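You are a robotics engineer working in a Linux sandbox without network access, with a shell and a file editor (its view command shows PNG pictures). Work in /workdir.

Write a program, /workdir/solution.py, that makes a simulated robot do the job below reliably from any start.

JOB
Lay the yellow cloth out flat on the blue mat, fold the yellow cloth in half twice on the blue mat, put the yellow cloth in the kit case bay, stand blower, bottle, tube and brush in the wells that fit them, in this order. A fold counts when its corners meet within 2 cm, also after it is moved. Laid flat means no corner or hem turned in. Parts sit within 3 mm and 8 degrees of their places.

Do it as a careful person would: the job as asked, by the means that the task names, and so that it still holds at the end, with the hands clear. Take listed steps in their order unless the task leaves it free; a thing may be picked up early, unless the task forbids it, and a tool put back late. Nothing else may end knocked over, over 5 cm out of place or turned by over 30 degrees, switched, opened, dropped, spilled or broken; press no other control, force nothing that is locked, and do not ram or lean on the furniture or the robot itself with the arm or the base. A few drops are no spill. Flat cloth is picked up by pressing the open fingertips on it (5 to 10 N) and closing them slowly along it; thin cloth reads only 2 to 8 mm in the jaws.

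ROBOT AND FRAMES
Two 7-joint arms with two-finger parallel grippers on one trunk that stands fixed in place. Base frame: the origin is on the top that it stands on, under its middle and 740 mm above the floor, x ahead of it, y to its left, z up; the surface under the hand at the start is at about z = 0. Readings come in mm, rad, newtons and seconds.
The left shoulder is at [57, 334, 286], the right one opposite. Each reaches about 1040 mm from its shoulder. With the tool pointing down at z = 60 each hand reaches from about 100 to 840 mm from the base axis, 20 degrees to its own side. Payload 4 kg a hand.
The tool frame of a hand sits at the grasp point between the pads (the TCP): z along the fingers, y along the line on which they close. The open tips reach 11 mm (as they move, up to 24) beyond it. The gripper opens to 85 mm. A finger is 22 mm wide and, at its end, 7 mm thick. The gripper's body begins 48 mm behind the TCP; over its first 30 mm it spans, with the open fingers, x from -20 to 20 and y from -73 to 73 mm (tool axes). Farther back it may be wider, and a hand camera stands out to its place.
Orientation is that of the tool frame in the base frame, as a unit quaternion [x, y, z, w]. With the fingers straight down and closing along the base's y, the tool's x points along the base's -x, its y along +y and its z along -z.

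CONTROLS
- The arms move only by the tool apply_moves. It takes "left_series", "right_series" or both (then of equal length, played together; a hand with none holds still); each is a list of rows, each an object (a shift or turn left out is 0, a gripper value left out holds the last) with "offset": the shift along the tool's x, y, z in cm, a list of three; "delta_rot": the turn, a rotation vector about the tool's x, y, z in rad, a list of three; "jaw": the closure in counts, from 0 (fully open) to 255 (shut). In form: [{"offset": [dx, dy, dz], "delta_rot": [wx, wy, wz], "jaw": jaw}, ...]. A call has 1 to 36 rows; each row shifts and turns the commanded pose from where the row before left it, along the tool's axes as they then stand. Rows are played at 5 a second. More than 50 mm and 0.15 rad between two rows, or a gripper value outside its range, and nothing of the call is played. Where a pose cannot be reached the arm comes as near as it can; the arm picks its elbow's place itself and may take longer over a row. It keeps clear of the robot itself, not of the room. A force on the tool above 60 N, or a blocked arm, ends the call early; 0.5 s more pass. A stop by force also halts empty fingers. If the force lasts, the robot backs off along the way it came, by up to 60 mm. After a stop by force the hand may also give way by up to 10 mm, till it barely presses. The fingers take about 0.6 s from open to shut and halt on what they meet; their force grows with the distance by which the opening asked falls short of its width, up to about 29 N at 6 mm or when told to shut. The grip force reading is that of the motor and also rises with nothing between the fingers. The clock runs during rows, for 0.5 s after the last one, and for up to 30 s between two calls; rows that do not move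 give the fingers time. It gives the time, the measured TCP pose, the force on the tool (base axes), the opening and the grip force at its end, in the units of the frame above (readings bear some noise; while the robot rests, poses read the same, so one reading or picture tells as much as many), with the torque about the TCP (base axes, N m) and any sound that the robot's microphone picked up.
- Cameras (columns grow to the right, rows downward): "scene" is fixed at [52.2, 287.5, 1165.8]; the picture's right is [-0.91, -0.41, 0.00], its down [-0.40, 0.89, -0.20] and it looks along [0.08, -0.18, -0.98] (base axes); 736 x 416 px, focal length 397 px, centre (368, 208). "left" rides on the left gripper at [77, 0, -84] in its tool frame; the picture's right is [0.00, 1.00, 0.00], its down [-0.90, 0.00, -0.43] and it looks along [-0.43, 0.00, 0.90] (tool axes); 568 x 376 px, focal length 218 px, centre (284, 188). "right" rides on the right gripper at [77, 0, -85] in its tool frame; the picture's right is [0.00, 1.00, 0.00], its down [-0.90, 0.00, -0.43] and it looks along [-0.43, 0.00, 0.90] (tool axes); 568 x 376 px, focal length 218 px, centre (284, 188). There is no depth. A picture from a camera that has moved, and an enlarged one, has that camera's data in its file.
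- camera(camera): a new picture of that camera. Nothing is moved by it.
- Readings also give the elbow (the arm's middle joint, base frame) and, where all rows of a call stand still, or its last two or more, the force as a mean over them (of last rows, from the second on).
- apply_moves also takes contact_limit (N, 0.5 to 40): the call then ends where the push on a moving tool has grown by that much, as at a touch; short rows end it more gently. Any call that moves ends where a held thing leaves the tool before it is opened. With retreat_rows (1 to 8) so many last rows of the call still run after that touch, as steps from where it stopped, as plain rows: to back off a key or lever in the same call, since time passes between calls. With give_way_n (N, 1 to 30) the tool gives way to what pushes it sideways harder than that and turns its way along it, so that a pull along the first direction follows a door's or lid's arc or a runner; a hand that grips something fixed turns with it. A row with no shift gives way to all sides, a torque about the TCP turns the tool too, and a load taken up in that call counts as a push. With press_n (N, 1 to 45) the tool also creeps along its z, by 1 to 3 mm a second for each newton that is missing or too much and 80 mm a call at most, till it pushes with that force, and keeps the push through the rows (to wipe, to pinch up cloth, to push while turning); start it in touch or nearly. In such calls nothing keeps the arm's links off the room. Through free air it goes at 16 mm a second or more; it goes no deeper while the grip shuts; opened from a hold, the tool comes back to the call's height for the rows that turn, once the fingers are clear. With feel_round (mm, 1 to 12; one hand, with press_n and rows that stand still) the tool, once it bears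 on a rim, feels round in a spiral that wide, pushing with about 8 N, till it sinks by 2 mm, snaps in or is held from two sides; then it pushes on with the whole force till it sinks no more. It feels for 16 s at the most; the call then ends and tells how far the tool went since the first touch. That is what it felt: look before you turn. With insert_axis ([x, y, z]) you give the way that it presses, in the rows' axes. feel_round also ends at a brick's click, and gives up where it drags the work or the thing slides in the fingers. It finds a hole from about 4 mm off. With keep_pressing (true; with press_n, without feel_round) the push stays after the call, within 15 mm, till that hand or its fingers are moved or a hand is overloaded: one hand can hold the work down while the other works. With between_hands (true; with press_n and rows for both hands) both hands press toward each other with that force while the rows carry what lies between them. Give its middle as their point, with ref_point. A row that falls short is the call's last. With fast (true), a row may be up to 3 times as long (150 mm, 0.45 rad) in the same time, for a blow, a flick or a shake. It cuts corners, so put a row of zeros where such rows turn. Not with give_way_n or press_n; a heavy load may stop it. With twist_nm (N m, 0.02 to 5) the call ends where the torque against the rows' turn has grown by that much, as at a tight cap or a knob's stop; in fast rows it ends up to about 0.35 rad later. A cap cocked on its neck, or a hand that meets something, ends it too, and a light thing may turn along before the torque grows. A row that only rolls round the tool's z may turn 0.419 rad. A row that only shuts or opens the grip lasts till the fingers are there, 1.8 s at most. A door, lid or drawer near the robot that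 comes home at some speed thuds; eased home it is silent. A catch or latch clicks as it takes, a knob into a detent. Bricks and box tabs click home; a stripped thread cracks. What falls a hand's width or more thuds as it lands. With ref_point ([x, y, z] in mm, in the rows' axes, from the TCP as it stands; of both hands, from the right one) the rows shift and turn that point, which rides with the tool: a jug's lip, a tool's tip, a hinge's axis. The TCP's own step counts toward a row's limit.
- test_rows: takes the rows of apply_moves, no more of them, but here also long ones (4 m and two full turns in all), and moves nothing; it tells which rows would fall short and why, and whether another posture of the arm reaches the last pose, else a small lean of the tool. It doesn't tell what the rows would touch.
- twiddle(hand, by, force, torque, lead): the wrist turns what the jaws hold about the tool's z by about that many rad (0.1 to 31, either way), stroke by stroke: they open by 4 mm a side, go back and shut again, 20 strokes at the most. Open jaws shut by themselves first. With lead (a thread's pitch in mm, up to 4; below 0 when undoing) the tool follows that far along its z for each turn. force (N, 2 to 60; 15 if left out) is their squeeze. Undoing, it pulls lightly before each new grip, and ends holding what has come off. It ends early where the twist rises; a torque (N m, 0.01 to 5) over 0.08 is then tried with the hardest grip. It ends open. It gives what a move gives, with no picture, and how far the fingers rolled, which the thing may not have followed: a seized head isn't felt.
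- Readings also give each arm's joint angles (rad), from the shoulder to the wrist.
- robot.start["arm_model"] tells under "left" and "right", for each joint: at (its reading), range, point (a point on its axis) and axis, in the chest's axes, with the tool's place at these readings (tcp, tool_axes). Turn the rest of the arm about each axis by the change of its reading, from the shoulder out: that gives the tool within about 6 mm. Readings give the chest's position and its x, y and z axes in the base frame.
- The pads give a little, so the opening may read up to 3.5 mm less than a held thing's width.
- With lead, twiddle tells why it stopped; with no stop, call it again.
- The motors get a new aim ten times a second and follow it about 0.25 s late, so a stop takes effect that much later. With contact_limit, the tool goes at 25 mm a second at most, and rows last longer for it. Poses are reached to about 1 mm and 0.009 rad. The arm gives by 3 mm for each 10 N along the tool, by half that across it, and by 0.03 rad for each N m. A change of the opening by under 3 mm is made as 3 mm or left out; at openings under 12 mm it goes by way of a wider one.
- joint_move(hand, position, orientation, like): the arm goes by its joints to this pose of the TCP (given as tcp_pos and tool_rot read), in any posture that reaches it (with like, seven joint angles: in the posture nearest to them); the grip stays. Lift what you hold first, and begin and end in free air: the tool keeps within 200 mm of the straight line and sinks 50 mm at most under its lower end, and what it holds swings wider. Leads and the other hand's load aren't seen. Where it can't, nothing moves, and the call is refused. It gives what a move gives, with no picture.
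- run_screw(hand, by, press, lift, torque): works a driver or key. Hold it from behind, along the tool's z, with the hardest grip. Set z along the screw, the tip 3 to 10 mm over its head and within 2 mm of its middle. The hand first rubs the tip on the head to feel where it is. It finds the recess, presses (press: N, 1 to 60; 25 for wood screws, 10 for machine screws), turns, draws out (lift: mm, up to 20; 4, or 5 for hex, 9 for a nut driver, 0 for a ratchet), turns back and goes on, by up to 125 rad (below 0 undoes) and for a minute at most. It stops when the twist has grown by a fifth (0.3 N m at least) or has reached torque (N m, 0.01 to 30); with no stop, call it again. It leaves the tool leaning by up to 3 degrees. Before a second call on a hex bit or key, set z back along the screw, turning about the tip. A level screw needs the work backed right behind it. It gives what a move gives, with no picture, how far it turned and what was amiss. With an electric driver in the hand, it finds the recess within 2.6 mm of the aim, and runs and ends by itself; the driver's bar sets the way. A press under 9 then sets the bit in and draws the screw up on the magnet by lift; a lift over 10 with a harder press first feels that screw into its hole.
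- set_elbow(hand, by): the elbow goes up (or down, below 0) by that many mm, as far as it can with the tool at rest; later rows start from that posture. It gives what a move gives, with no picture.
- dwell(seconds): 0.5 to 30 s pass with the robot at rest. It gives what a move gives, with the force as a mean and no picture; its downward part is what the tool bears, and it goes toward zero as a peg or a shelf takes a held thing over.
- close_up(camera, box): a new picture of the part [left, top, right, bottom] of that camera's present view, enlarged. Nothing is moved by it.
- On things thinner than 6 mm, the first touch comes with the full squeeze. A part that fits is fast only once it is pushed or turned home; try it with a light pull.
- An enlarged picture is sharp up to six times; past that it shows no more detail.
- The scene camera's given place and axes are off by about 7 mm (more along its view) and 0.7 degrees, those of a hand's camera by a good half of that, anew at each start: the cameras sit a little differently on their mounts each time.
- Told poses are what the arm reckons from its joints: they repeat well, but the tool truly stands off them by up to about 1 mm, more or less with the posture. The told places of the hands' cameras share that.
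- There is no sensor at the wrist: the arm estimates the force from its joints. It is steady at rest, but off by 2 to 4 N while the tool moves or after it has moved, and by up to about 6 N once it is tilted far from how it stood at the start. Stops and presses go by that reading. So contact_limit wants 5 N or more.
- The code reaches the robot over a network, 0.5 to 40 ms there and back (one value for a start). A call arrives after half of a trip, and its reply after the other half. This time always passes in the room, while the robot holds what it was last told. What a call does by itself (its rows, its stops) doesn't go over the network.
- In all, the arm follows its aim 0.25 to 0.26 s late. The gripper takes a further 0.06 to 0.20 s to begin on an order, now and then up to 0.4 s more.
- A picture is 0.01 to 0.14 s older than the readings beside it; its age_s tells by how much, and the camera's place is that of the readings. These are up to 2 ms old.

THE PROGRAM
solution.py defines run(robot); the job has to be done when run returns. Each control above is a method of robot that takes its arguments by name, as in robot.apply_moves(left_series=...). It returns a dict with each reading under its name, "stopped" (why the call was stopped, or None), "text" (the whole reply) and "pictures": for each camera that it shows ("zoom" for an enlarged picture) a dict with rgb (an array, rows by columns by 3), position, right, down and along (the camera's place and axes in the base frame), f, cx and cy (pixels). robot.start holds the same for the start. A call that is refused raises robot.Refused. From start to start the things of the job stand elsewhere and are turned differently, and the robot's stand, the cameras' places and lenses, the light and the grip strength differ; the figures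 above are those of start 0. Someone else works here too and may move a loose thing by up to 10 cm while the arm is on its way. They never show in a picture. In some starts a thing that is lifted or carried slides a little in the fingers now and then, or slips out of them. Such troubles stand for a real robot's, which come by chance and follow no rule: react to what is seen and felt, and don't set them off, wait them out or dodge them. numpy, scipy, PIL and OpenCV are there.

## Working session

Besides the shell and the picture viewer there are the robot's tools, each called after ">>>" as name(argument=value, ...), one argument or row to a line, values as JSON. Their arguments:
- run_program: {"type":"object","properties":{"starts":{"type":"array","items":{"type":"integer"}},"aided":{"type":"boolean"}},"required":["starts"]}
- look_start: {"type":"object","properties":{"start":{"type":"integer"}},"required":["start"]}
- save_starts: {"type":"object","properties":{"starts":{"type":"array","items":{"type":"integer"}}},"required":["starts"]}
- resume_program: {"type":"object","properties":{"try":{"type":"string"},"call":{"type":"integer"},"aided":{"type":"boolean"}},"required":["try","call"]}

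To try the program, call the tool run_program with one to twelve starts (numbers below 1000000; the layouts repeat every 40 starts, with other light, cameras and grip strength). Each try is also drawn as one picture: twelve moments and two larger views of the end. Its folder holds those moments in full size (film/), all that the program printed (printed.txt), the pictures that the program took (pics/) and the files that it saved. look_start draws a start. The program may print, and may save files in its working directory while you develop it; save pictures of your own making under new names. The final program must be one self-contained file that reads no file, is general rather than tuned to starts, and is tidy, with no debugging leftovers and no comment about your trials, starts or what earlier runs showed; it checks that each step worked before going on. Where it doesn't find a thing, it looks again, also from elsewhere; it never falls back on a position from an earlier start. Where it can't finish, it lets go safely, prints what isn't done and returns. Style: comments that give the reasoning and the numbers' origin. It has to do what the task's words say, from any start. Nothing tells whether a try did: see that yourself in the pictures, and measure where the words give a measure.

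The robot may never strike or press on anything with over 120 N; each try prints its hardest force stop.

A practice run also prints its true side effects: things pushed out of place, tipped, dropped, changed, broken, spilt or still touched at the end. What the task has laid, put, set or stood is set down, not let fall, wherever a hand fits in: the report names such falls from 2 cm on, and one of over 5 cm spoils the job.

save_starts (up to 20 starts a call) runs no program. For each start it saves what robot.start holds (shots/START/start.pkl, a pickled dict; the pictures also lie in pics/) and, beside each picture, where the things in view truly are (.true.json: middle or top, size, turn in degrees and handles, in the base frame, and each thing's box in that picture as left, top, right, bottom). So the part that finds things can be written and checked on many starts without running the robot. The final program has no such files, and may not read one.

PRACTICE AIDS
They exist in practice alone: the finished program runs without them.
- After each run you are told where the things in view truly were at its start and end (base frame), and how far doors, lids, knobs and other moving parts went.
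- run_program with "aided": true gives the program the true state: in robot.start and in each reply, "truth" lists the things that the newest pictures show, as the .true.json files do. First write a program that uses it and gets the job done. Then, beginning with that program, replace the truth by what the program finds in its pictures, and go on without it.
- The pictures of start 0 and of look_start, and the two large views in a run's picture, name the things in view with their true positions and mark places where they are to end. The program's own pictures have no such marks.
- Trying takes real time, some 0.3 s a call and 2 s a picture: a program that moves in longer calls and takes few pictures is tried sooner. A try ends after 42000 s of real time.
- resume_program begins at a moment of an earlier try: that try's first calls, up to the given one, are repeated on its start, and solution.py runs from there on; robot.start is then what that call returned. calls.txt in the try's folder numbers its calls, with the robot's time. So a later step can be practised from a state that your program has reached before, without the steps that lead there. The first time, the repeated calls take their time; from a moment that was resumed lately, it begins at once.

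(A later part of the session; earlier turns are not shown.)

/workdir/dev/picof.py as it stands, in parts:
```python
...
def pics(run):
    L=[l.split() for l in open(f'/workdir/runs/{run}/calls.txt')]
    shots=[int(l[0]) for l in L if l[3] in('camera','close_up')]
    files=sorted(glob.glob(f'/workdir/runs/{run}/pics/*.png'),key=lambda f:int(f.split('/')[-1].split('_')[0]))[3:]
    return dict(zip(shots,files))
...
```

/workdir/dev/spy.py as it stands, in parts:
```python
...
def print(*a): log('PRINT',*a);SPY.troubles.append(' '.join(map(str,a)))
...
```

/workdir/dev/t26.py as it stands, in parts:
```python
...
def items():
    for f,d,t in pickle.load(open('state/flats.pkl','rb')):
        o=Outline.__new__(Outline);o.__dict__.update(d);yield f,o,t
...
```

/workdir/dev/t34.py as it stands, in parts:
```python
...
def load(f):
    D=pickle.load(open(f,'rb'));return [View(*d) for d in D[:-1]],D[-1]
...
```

```bash
cd /workdir; cat > /tmp/ev.py <<'EOF'
import numpy as np, itertools
C={28:[[456,288,8],[434,289,8],[456,283,6],[459,291,9]],29:[[451,236,14],[454,236,9],[453,235,6],[452,234,5]],30:[[450,289,9],[434,301,13],[449,287,16],[446,282,8]],31:[[449,282,5],[448,287,6],[447,290,7],[444,286,8]],32:[[453,286,9],[449,286,10],[447,282,6],[453,287,7]],33:[[456,283,5],[459,290,14],[458,292,14],[455,286,6]],34:[[450,286,12],[448,285,12],[450,289,9],[447,286,8]],35:[[449,189,5],[442,184,11],[444,181,12],[443,184,5]],36:[[386,227,5],[387,230,5],[396,242,5],[382,229,5]],38:[[454,283,11],[455,285,5],[457,290,5],[454,285,10]],39:[[455,284,5],[456,288,5],[458,289,5],[462,292,11]]}
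for k,c in C.items():
    c=np.array(c,float);print(k,round(max(np.linalg.norm(a-b) for a,b in itertools.combinations(c,2)),1))
EOF
python3 /tmp/ev.py; ls runs/065_start39 runs/065_start39/film; ls runs/065_start39/pics | wc -l; ls -la --time-style=full-iso runs/065_start*/printed.txt
```

```text
28 25.1
29 9.3
30 23.0
31 8.5
32 7.9
33 12.9
34 5.4
35 11.7
36 19.1
38 9.7
39 12.2
runs/065_start39:
calls.txt
film
film.png
pics
printed.txt
solution.py

runs/065_start39/film:
00_0s.png
01_38s.png
02_90s.png
03_152s.png
04_251s.png
05_358s.png
06_550s.png
07_768s.png
08_952s.png
09_1116s.png
10_1379s.png
11_1588s.png
980
-rw-r--r-- 1 agent agent   82 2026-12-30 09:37:49.004544680 +0000 runs/065_start28/printed.txt
-rw-r--r-- 1 agent agent   82 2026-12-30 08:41:53.800422050 +0000 runs/065_start29/printed.txt
-rw-r--r-- 1 agent agent  131 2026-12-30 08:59:33.388460777 +0000 runs/065_start30/printed.txt
-rw-r--r-- 1 agent agent   82 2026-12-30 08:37:55.888413354 +0000 runs/065_start31/printed.txt
-rw-r--r-- 1 agent agent  359 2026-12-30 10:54:24.708712649 +0000 runs/065_start32/printed.txt
-rw-r--r-- 1 agent agent   82 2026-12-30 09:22:48.572511770 +0000 runs/065_start33/printed.txt
-rw-r--r-- 1 agent agent   82 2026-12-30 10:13:00.904621868 +0000 runs/065_start34/printed.txt
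-rw-r--r-- 1 agent agent   82 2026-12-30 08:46:18.308431718 +0000 runs/065_start35/printed.txt
-rw-r--r-- 1 agent agent   82 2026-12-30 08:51:22.568442838 +0000 runs/065_start36/printed.txt
-rw-r--r-- 1 agent agent  709 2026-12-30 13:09:26.138950041 +0000 runs/065_start37/printed.txt
-rw-r--r-- 1 agent agent   82 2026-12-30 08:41:55.008422094 +0000 runs/065_start38/printed.txt
-rw-r--r-- 1 agent agent 1452 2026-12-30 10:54:32.512712935 +0000 runs/065_start39/printed.txt
```

View /workdir/runs/065_start28/film.png

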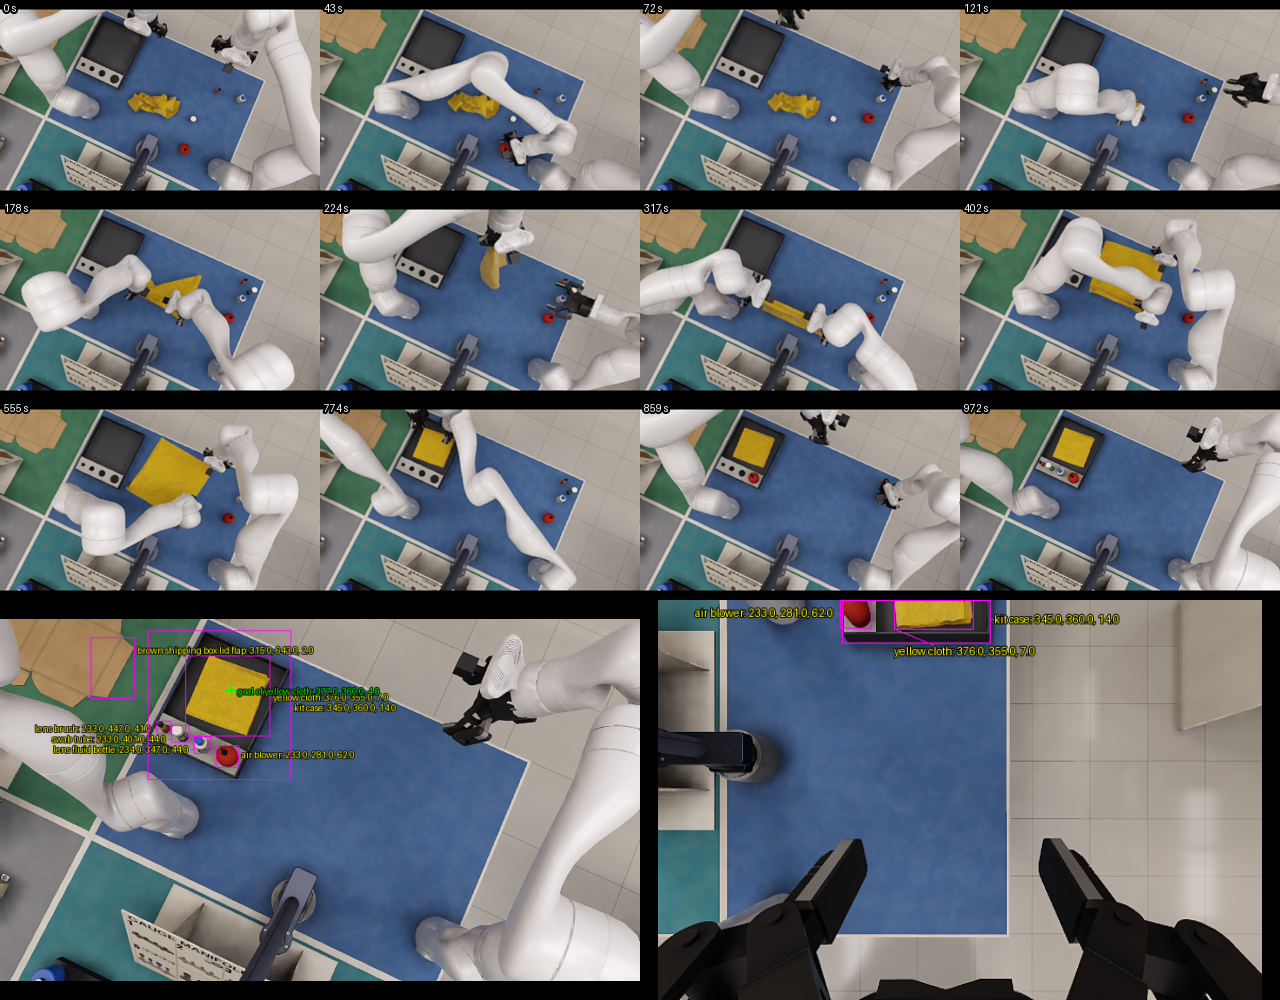

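```bash
cd /workdir; cat mont.py; for s in 28 30; do echo == $s; ls runs/065_start$s/pics | tail -4; grep -n "" runs/065_start$s/calls.txt | sed -n '1,3p'; done; awk '{print substr($0,1,110)}' runs/065_start28/calls.txt | sed -n '440,545p'
```

```text
#!/usr/bin/env python3
import sys,cv2,numpy as np,os
# usage: mont.py out cols width files...
out,cols,w=sys.argv[1],int(sys.argv[2]),int(sys.argv[3])
ims=[]
for f in sys.argv[4:]:
    im=cv2.imread(f)
    if im is None: continue
    im=cv2.resize(im,(w,int(im.shape[0]*w/im.shape[1])),interpolation=cv2.INTER_AREA if w<im.shape[1] else cv2.INTER_CUBIC)
    cv2.putText(im,os.path.basename(f)[:-4],(3,14),0,0.5,(255,255,255),1)
    ims.append(im)
h=max(i.shape[0] for i in ims)
ims=[np.pad(i,((0,h-i.shape[0]),(0,0),(0,0))) for i in ims]
while len(ims)%cols: ims.append(np.zeros_like(ims[0]))
cv2.imwrite(out,np.vstack([np.hstack(ims[i:i+cols]) for i in range(0,len(ims),cols)]))
== 28
651_zoom.json
651_zoom.png
652_zoom.json
652_zoom.png
1:1 0.1 s test_rows
2:2 2.4 s apply_moves
3:3 2.4 s camera
== 30
509_zoom.json
509_zoom.png
510_zoom.json
510_zoom.png
1:1 5.8 s joint_move
2:2 5.9 s test_rows
3:3 8.2 s apply_moves
440 702.0 s apply_moves
441 706.2 s apply_moves
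442 706.2 s test_rows
443 713.1 s apply_moves
444 713.2 s camera
445 713.2 s camera
446 713.4 s test_rows
447 716.2 s apply_moves
448 716.2 s close_up
449 716.2 s close_up
450 716.3 s test_rows
451 718.2 s apply_moves
452 718.2 s close_up
453 718.3 s close_up
454 718.4 s test_rows
455 723.1 s apply_moves
456 727.6 s apply_moves
457 727.7 s test_rows
458 732.6 s apply_moves
459 732.6 s camera
460 732.6 s camera
461 732.9 s test_rows
462 735.6 s apply_moves
463 735.6 s close_up
464 735.7 s close_up
465 739.1 s joint_move
466 739.1 s test_rows
467 741.0 s apply_moves
468 741.0 s close_up
469 741.1 s close_up
470 741.2 s test_rows
471 747.9 s apply_moves
472 748.0 s test_rows
473 748.0 s close_up
474 748.0 s close_up
475 755.0 s apply_moves
476 755.0 s close_up
477 755.1 s close_up
478 762.8 s apply_moves
479 766.8 s apply_moves
480 769.9 s apply_moves
481 774.0 s apply_moves
482 777.1 s apply_moves
483 783.8 s joint_move
484 783.8 s test_rows
485 790.3 s apply_moves
486 790.3 s camera
487 790.3 s camera
488 790.6 s test_rows
489 792.9 s apply_moves
490 792.9 s close_up
491 793.0 s close_up
492 793.0 s test_rows
493 795.0 s apply_moves
494 795.0 s close_up
495 795.0 s close_up
496 795.1 s test_rows
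497 798.0 s apply_moves
498 798.1 s camera
499 798.1 s camera
500 798.2 s close_up
501 798.3 s close_up
502 798.4 s close_up
503 798.4 s close_up
504 798.7 s close_up
505 798.7 s close_up
506 799.3 s close_up
507 799.3 s close_up
508 799.8 s test_rows
509 799.8 s test_rows
510 803.2 s apply_moves
511 803.2 s close_up
512 805.2 s apply_moves
513 808.0 s apply_moves
514 809.7 s apply_moves
515 809.7 s close_up
516 814.5 s apply_moves
517 814.5 s close_up
518 815.7 s apply_moves
519 819.2 s apply_moves
520 819.3 s close_up
521 819.4 s test_rows
522 819.5 s test_rows
523 819.5 s test_rows
524 823.2 s apply_moves
525 823.2 s close_up
526 825.2 s apply_moves
527 827.6 s apply_moves
528 827.6 s camera
529 830.6 s apply_moves
530 838.4 s apply_moves
531 840.9 s apply_moves
532 840.9 s close_up
533 841.0 s camera
534 843.0 s apply_moves
535 844.9 s apply_moves
536 846.4 s apply_moves
537 850.2 s apply_moves
538 850.2 s close_up
539 850.4 s test_rows
540 850.4 s test_rows
541 850.4 s test_rows
542 855.0 s apply_moves
543 855.0 s close_up
544 857.0 s apply_moves
545 858.9 s apply_moves
```

```bash
cd /workdir; ls runs/065_start28/pics | grep png | tail -150 | head -100 | tr '\n' ' '; cat runs/065_start28/pics/652_zoom.json; echo; cat dev/picof.py; awk '{printf "%s:%s:%s ", $1,$2,substr($4,1,3)}' runs/065_start28/calls.txt | tr ' ' '\n' | sed -n '385,482p' | tr '\n' ' '
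```

```text
229_zoom.png 237_left.png 238_right.png 241_zoom.png 242_zoom.png 245_zoom.png 246_zoom.png 257_left.png 258_right.png 261_zoom.png 262_zoom.png 265_zoom.png 266_zoom.png 270_zoom.png 271_zoom.png 279_left.png 280_right.png 284_zoom.png 285_zoom.png 288_zoom.png 289_zoom.png 296_left.png 297_right.png 300_zoom.png 301_zoom.png 304_zoom.png 305_zoom.png 309_zoom.png 310_zoom.png 318_left.png 319_right.png 324_zoom.png 325_zoom.png 328_zoom.png 329_zoom.png 337_left.png 338_right.png 343_zoom.png 344_zoom.png 347_zoom.png 348_zoom.png 352_zoom.png 353_zoom.png 359_zoom.png 360_zoom.png 368_left.png 369_right.png 374_zoom.png 375_zoom.png 378_zoom.png 379_zoom.png 388_left.png 389_right.png 392_zoom.png 393_zoom.png 396_zoom.png 397_zoom.png 402_zoom.png 403_zoom.png 413_left.png 414_right.png 419_zoom.png 420_zoom.png 423_zoom.png 424_zoom.png 434_left.png 435_right.png 439_zoom.png 440_zoom.png 443_zoom.png 444_zoom.png 448_zoom.png 449_zoom.png 456_left.png 457_right.png 460_zoom.png 461_zoom.png 464_zoom.png 465_zoom.png 469_zoom.png 470_zoom.png 472_zoom.png 473_zoom.png 476_zoom.png 477_zoom.png 480_zoom.png 481_zoom.png 483_zoom.png 484_zoom.png 490_left.png 491_right.png 494_zoom.png 495_zoom.png 498_zoom.png 499_zoom.png 506_left.png 507_right.png 510_zoom.png 511_zoom.png 515_zoom.png {"position": [370.7, 454.2, 499.3], "right": [-1.0, -0.0039, 0.0028], "down": [-0.0039, 0.9999, 0.0106], "along": [-0.0028, 0.0106, -0.9999], "f": 1299.7, "cx": -118.9, "cy": 202.9, "age_s": 0.032}
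import glob,re,sys
def pics(run):
    L=[l.split() for l in open(f'/workdir/runs/{run}/calls.txt')]
    shots=[int(l[0]) for l in L if l[3] in('camera','close_up')]
    files=sorted(glob.glob(f'/workdir/runs/{run}/pics/*.png'),key=lambda f:int(f.split('/')[-1].split('_')[0]))[3:]
    return dict(zip(shots,files))
def pic_of(run,call): return pics(run)[call]
if __name__=='__main__':
    print(' '.join(pic_of(sys.argv[1]+'_start'+a.split('#')[0],int(c)) for a in sys.argv[2:] for c in a.split('#')[1].split(',')))
385:609.9:tes 386:614.5:app 387:618.2:app 388:618.2:tes 389:623.2:app 390:623.2:cam 391:623.2:cam 392:627.2:joi 393:627.3:tes 394:629.8:app 395:629.8:clo 396:629.9:clo 397:629.9:tes 398:631.9:app 399:631.9:clo 400:631.9:clo 401:632.5:tes 402:636.0:app 403:636.1:tes 404:636.1:clo 405:636.1:clo 406:646.2:app 407:653.8:app 408:657.0:app 409:657.1:tes 410:661.0:app 411:661.1:cam 412:661.1:cam 413:661.3:tes 414:664.1:app 415:664.1:clo 416:664.1:clo 417:664.2:tes 418:666.1:app 419:666.1:clo 420:666.2:clo 421:666.3:tes 422:673.0:app 423:673.0:tes 424:673.1:clo 425:673.1:clo 426:679.9:app 427:679.9:clo 428:679.9:clo 429:683.1:app 430:690.8:app 431:690.9:clo 432:690.9:clo 433:692.2:app 434:692.3:clo 435:692.3:clo 436:696.5:app 437:696.5:clo 438:696.5:clo 439:698.9:app 440:702.0:app 441:706.2:app 442:706.2:tes 443:713.1:app 444:713.2:cam 445:713.2:cam 446:713.4:tes 447:716.2:app 448:716.2:clo 449:716.2:clo 450:716.3:tes 451:718.2:app 452:718.2:clo 453:718.3:clo 454:718.4:tes 455:723.1:app 456:727.6:app 457:727.7:tes 458:732.6:app 459:732.6:cam 460:732.6:cam 461:732.9:tes 462:735.6:app 463:735.6:clo 464:735.7:clo 465:739.1:joi 466:739.1:tes 467:741.0:app 468:741.0:clo 469:741.1:clo 470:741.2:tes 471:747.9:app 472:748.0:tes 473:748.0:clo 474:748.0:clo 475:755.0:app 476:755.0:clo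 477:755.1:clo 478:762.8:app 479:766.8:app 480:769.9:app 481:774.0:app 482:777.1:app 
```

```bash
cd /workdir; python3 mont.py pics/a.png 4 480 $(python3 dev/picof.py 065 28#399,400,419,420,424,425,427,428,431,432,434,435,437,438,452,453,468,469,473,474,476,477,494,495)
```

```text
(no output)
```

View /workdir/pics/a.png

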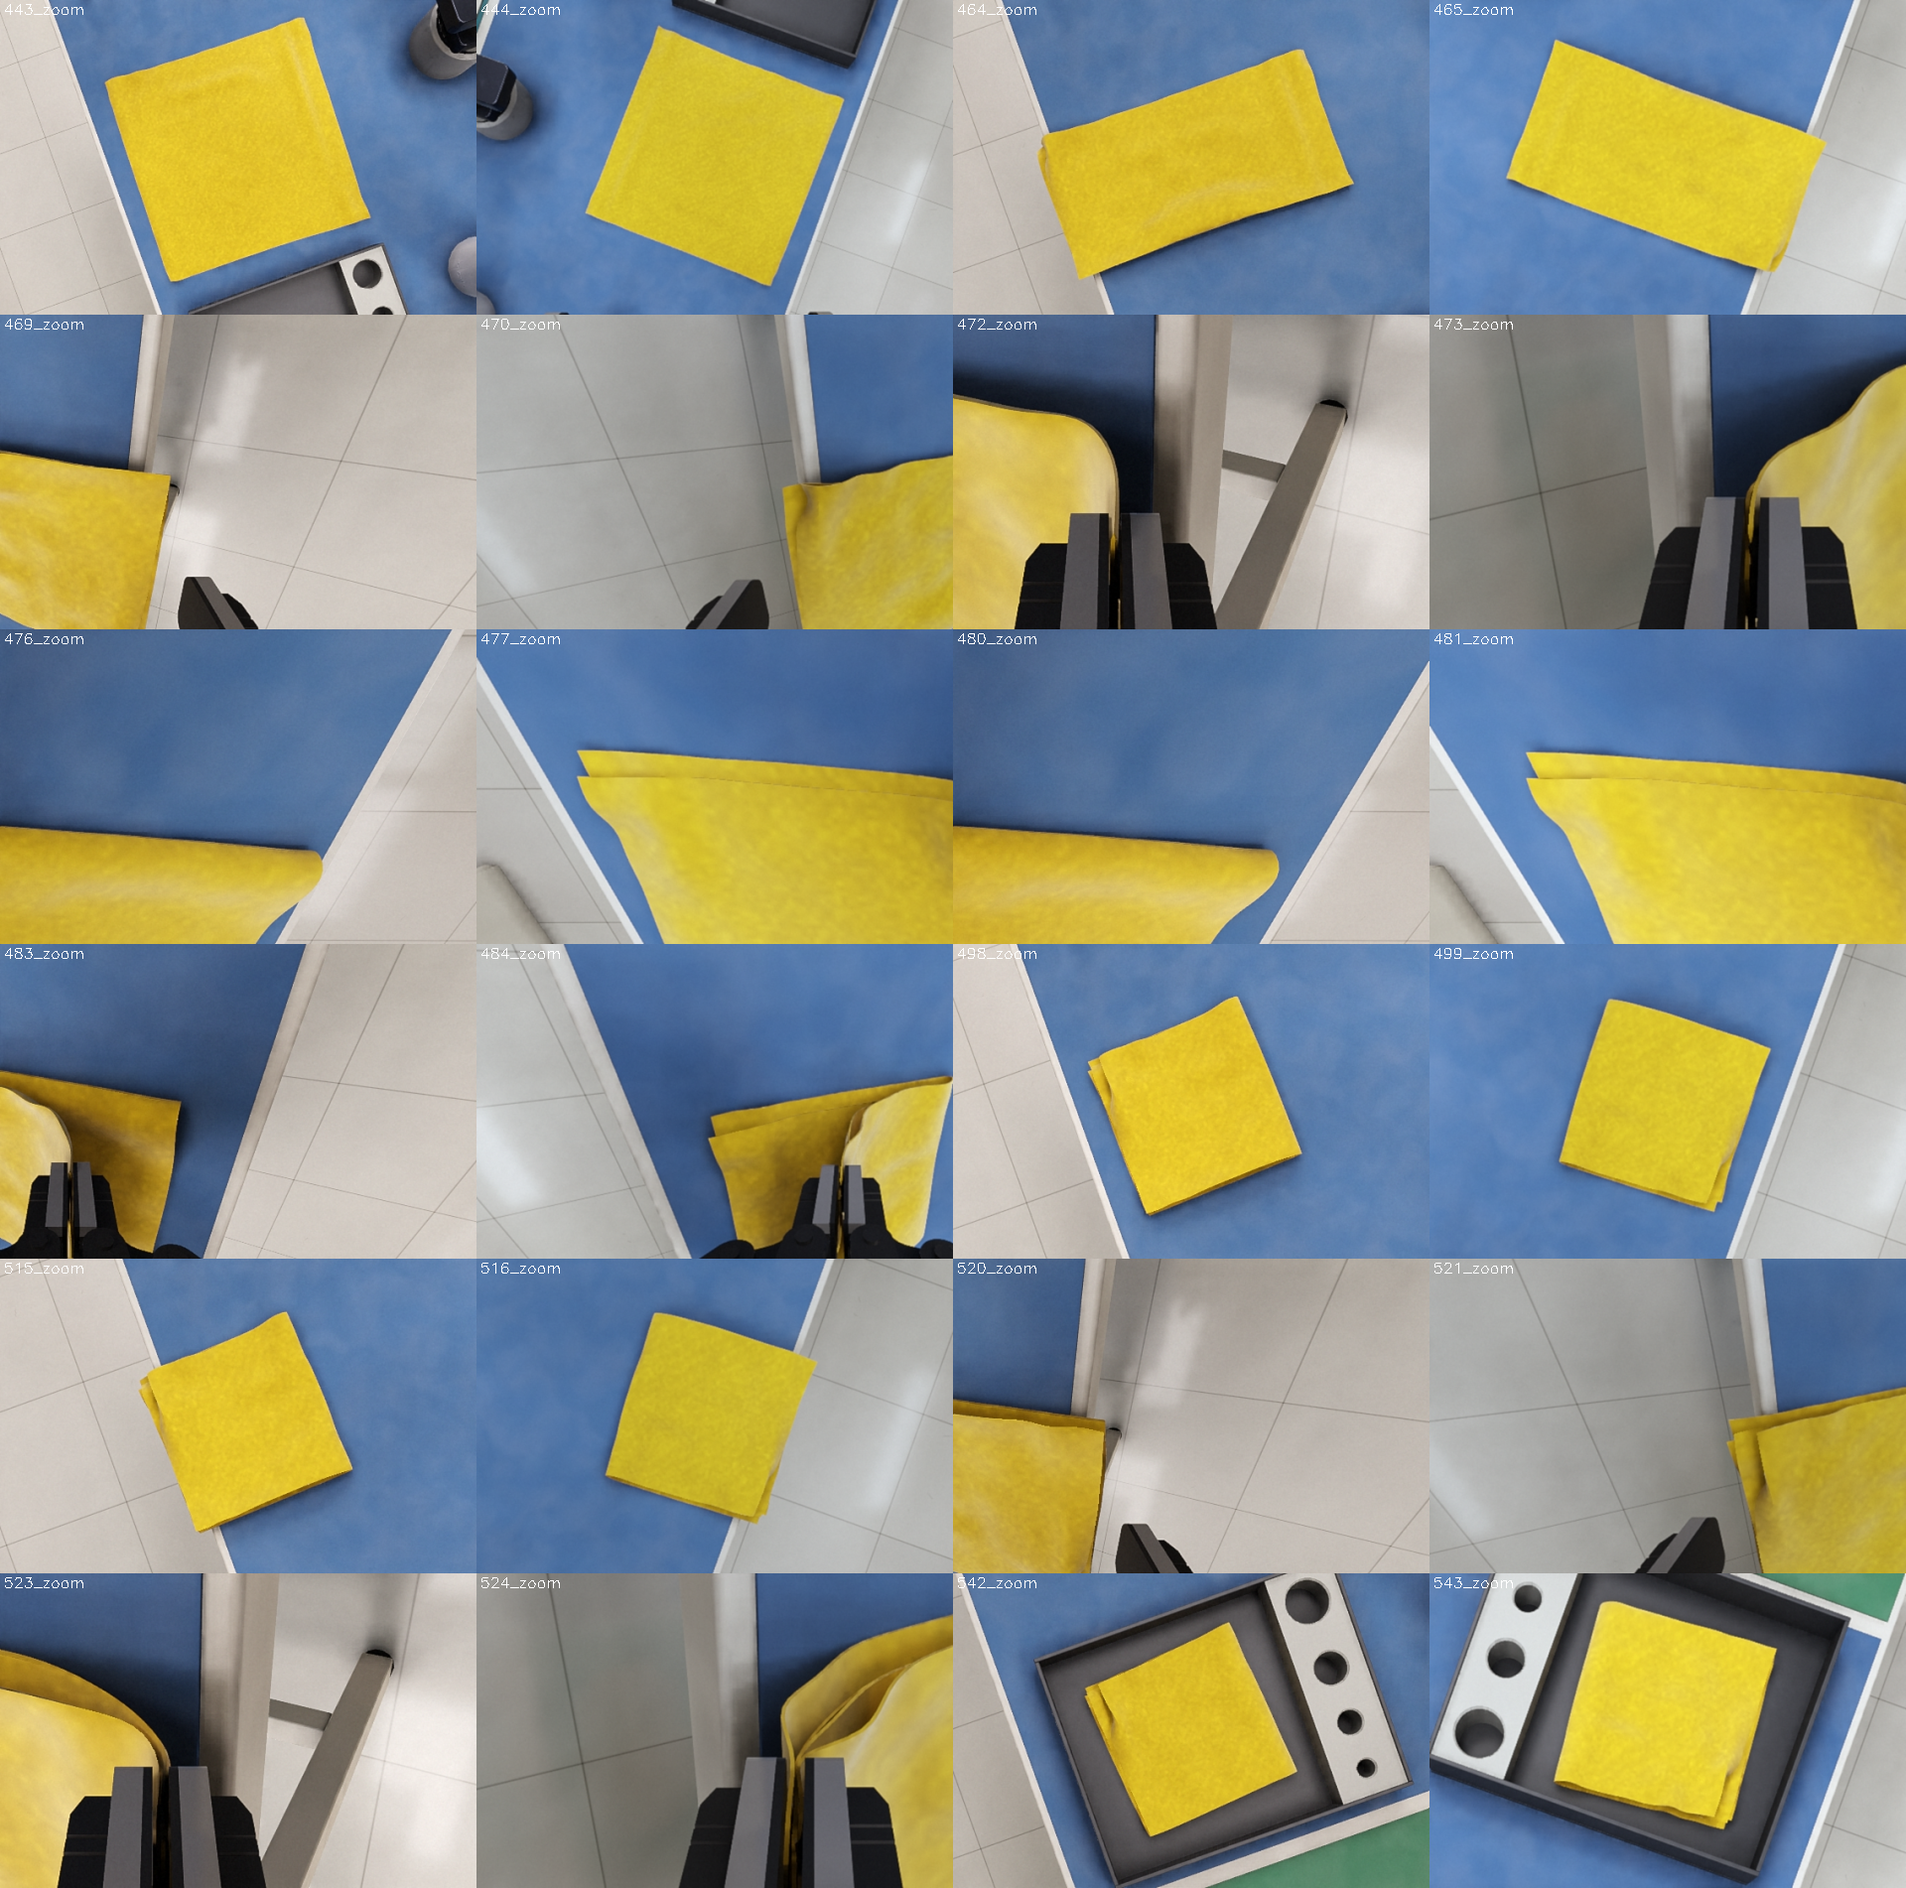

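```bash
cd /workdir; cat > dev/seq.py <<'EOF'
import sys,json,numpy as np
from picof import pics
run=sys.argv[1];P=pics(run);L={int(l.split()[0]):l.split() for l in open(f'/workdir/runs/{run}/calls.txt')}
for c,f in P.items():
    if int(sys.argv[2])<=c<=int(sys.argv[3]) and 'zoom' in f:
        j=json.load(open(f[:-3]+'json'));print(f"{c}:{L[c][1]}:{int(j['position'][0])},{int(j['position'][1])},{int(j['position'][2])}",end='  ')
EOF
cd dev; python3 seq.py 065_start30 200 360; echo; echo; python3 seq.py 065_start36 190 320
```

```text
200:295.2:367,-95,489  204:301.2:275,-70,179  205:301.2:402,-67,179  217:334.5:367,222,489  218:334.5:467,-104,489  221:336.5:468,222,489  222:336.5:367,-105,489  232:351.3:366,221,489  233:351.3:468,-105,489  236:353.2:468,221,489  237:353.3:367,-106,489  247:367.6:367,220,490  248:367.6:467,-105,489  251:369.6:468,220,488  252:369.6:368,-106,488  256:373.7:413,59,179  257:373.7:136,41,179  267:401.8:368,155,489  268:401.8:468,-169,488  271:403.8:468,156,489  272:403.8:368,-170,488  276:410.6:572,147,165  277:410.7:574,-160,166  279:417.4:584,144,121  280:417.4:583,-155,119  283:428.3:290,148,221  284:428.3:290,-151,221  286:432.3:507,146,154  287:432.3:506,-154,153  299:456.4:368,161,489  300:456.4:469,-166,489  303:458.4:468,161,489  304:458.4:368,-165,488  314:475.1:367,166,489  315:475.1:467,-159,489  318:477.0:468,167,488  319:477.0:368,-160,488  330:495.7:369,166,488  331:495.8:468,-160,489  334:497.7:467,167,489  335:497.7:368,-158,488  340:507.2:574,164,165  341:507.2:574,-147,165  343:514.0:584,160,122  344:514.0:583,-145,121  355:542.1:367,383,489  356:542.1:469,57,489  359:544.1:467,382,489  360:544.1:368,56,488  

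195:284.5:367,165,489  196:284.5:468,-160,489  199:286.5:469,165,489  200:286.5:367,-160,489  213:310.2:367,167,489  214:310.2:468,-160,489  217:312.2:467,165,489  218:312.2:368,-159,489  222:317.4:244,4,178  223:317.5:370,-2,179  234:352.3:368,152,488  235:352.3:468,-174,489  238:354.3:468,152,489  239:354.3:368,-173,489  243:361.1:529,142,167  244:361.2:529,-158,166  246:368.1:533,145,121  247:368.2:533,-155,120  250:379.2:238,151,222  251:379.2:240,-151,222  253:380.6:216,151,221  254:380.6:217,-151,222  256:384.7:462,138,154  257:384.8:440,-160,154  269:408.5:368,158,488  270:408.5:468,-166,488  273:410.5:469,159,489  274:410.5:367,-166,489  284:427.1:369,167,489  285:427.1:468,-156,489  288:429.1:469,168,489  289:429.1:367,-157,489  293:435.9:529,154,165  294:436.0:530,-149,166  296:442.9:533,154,121  297:442.9:534,-147,121  310:478.0:368,382,489  311:478.0:468,57,488  314:480.0:468,383,488  315:480.0:368,56,490  320:483.4:428,-29,490  
```

```bash
cd /workdir; python3 mont.py pics/a.png 4 480 $(python3 dev/picof.py 065 30#251,252,271,272,276,277,279,280,283,284,286,287,303,304,318,319,334,335,340,341,343,344,359,360)
```

```text
(no output)
```

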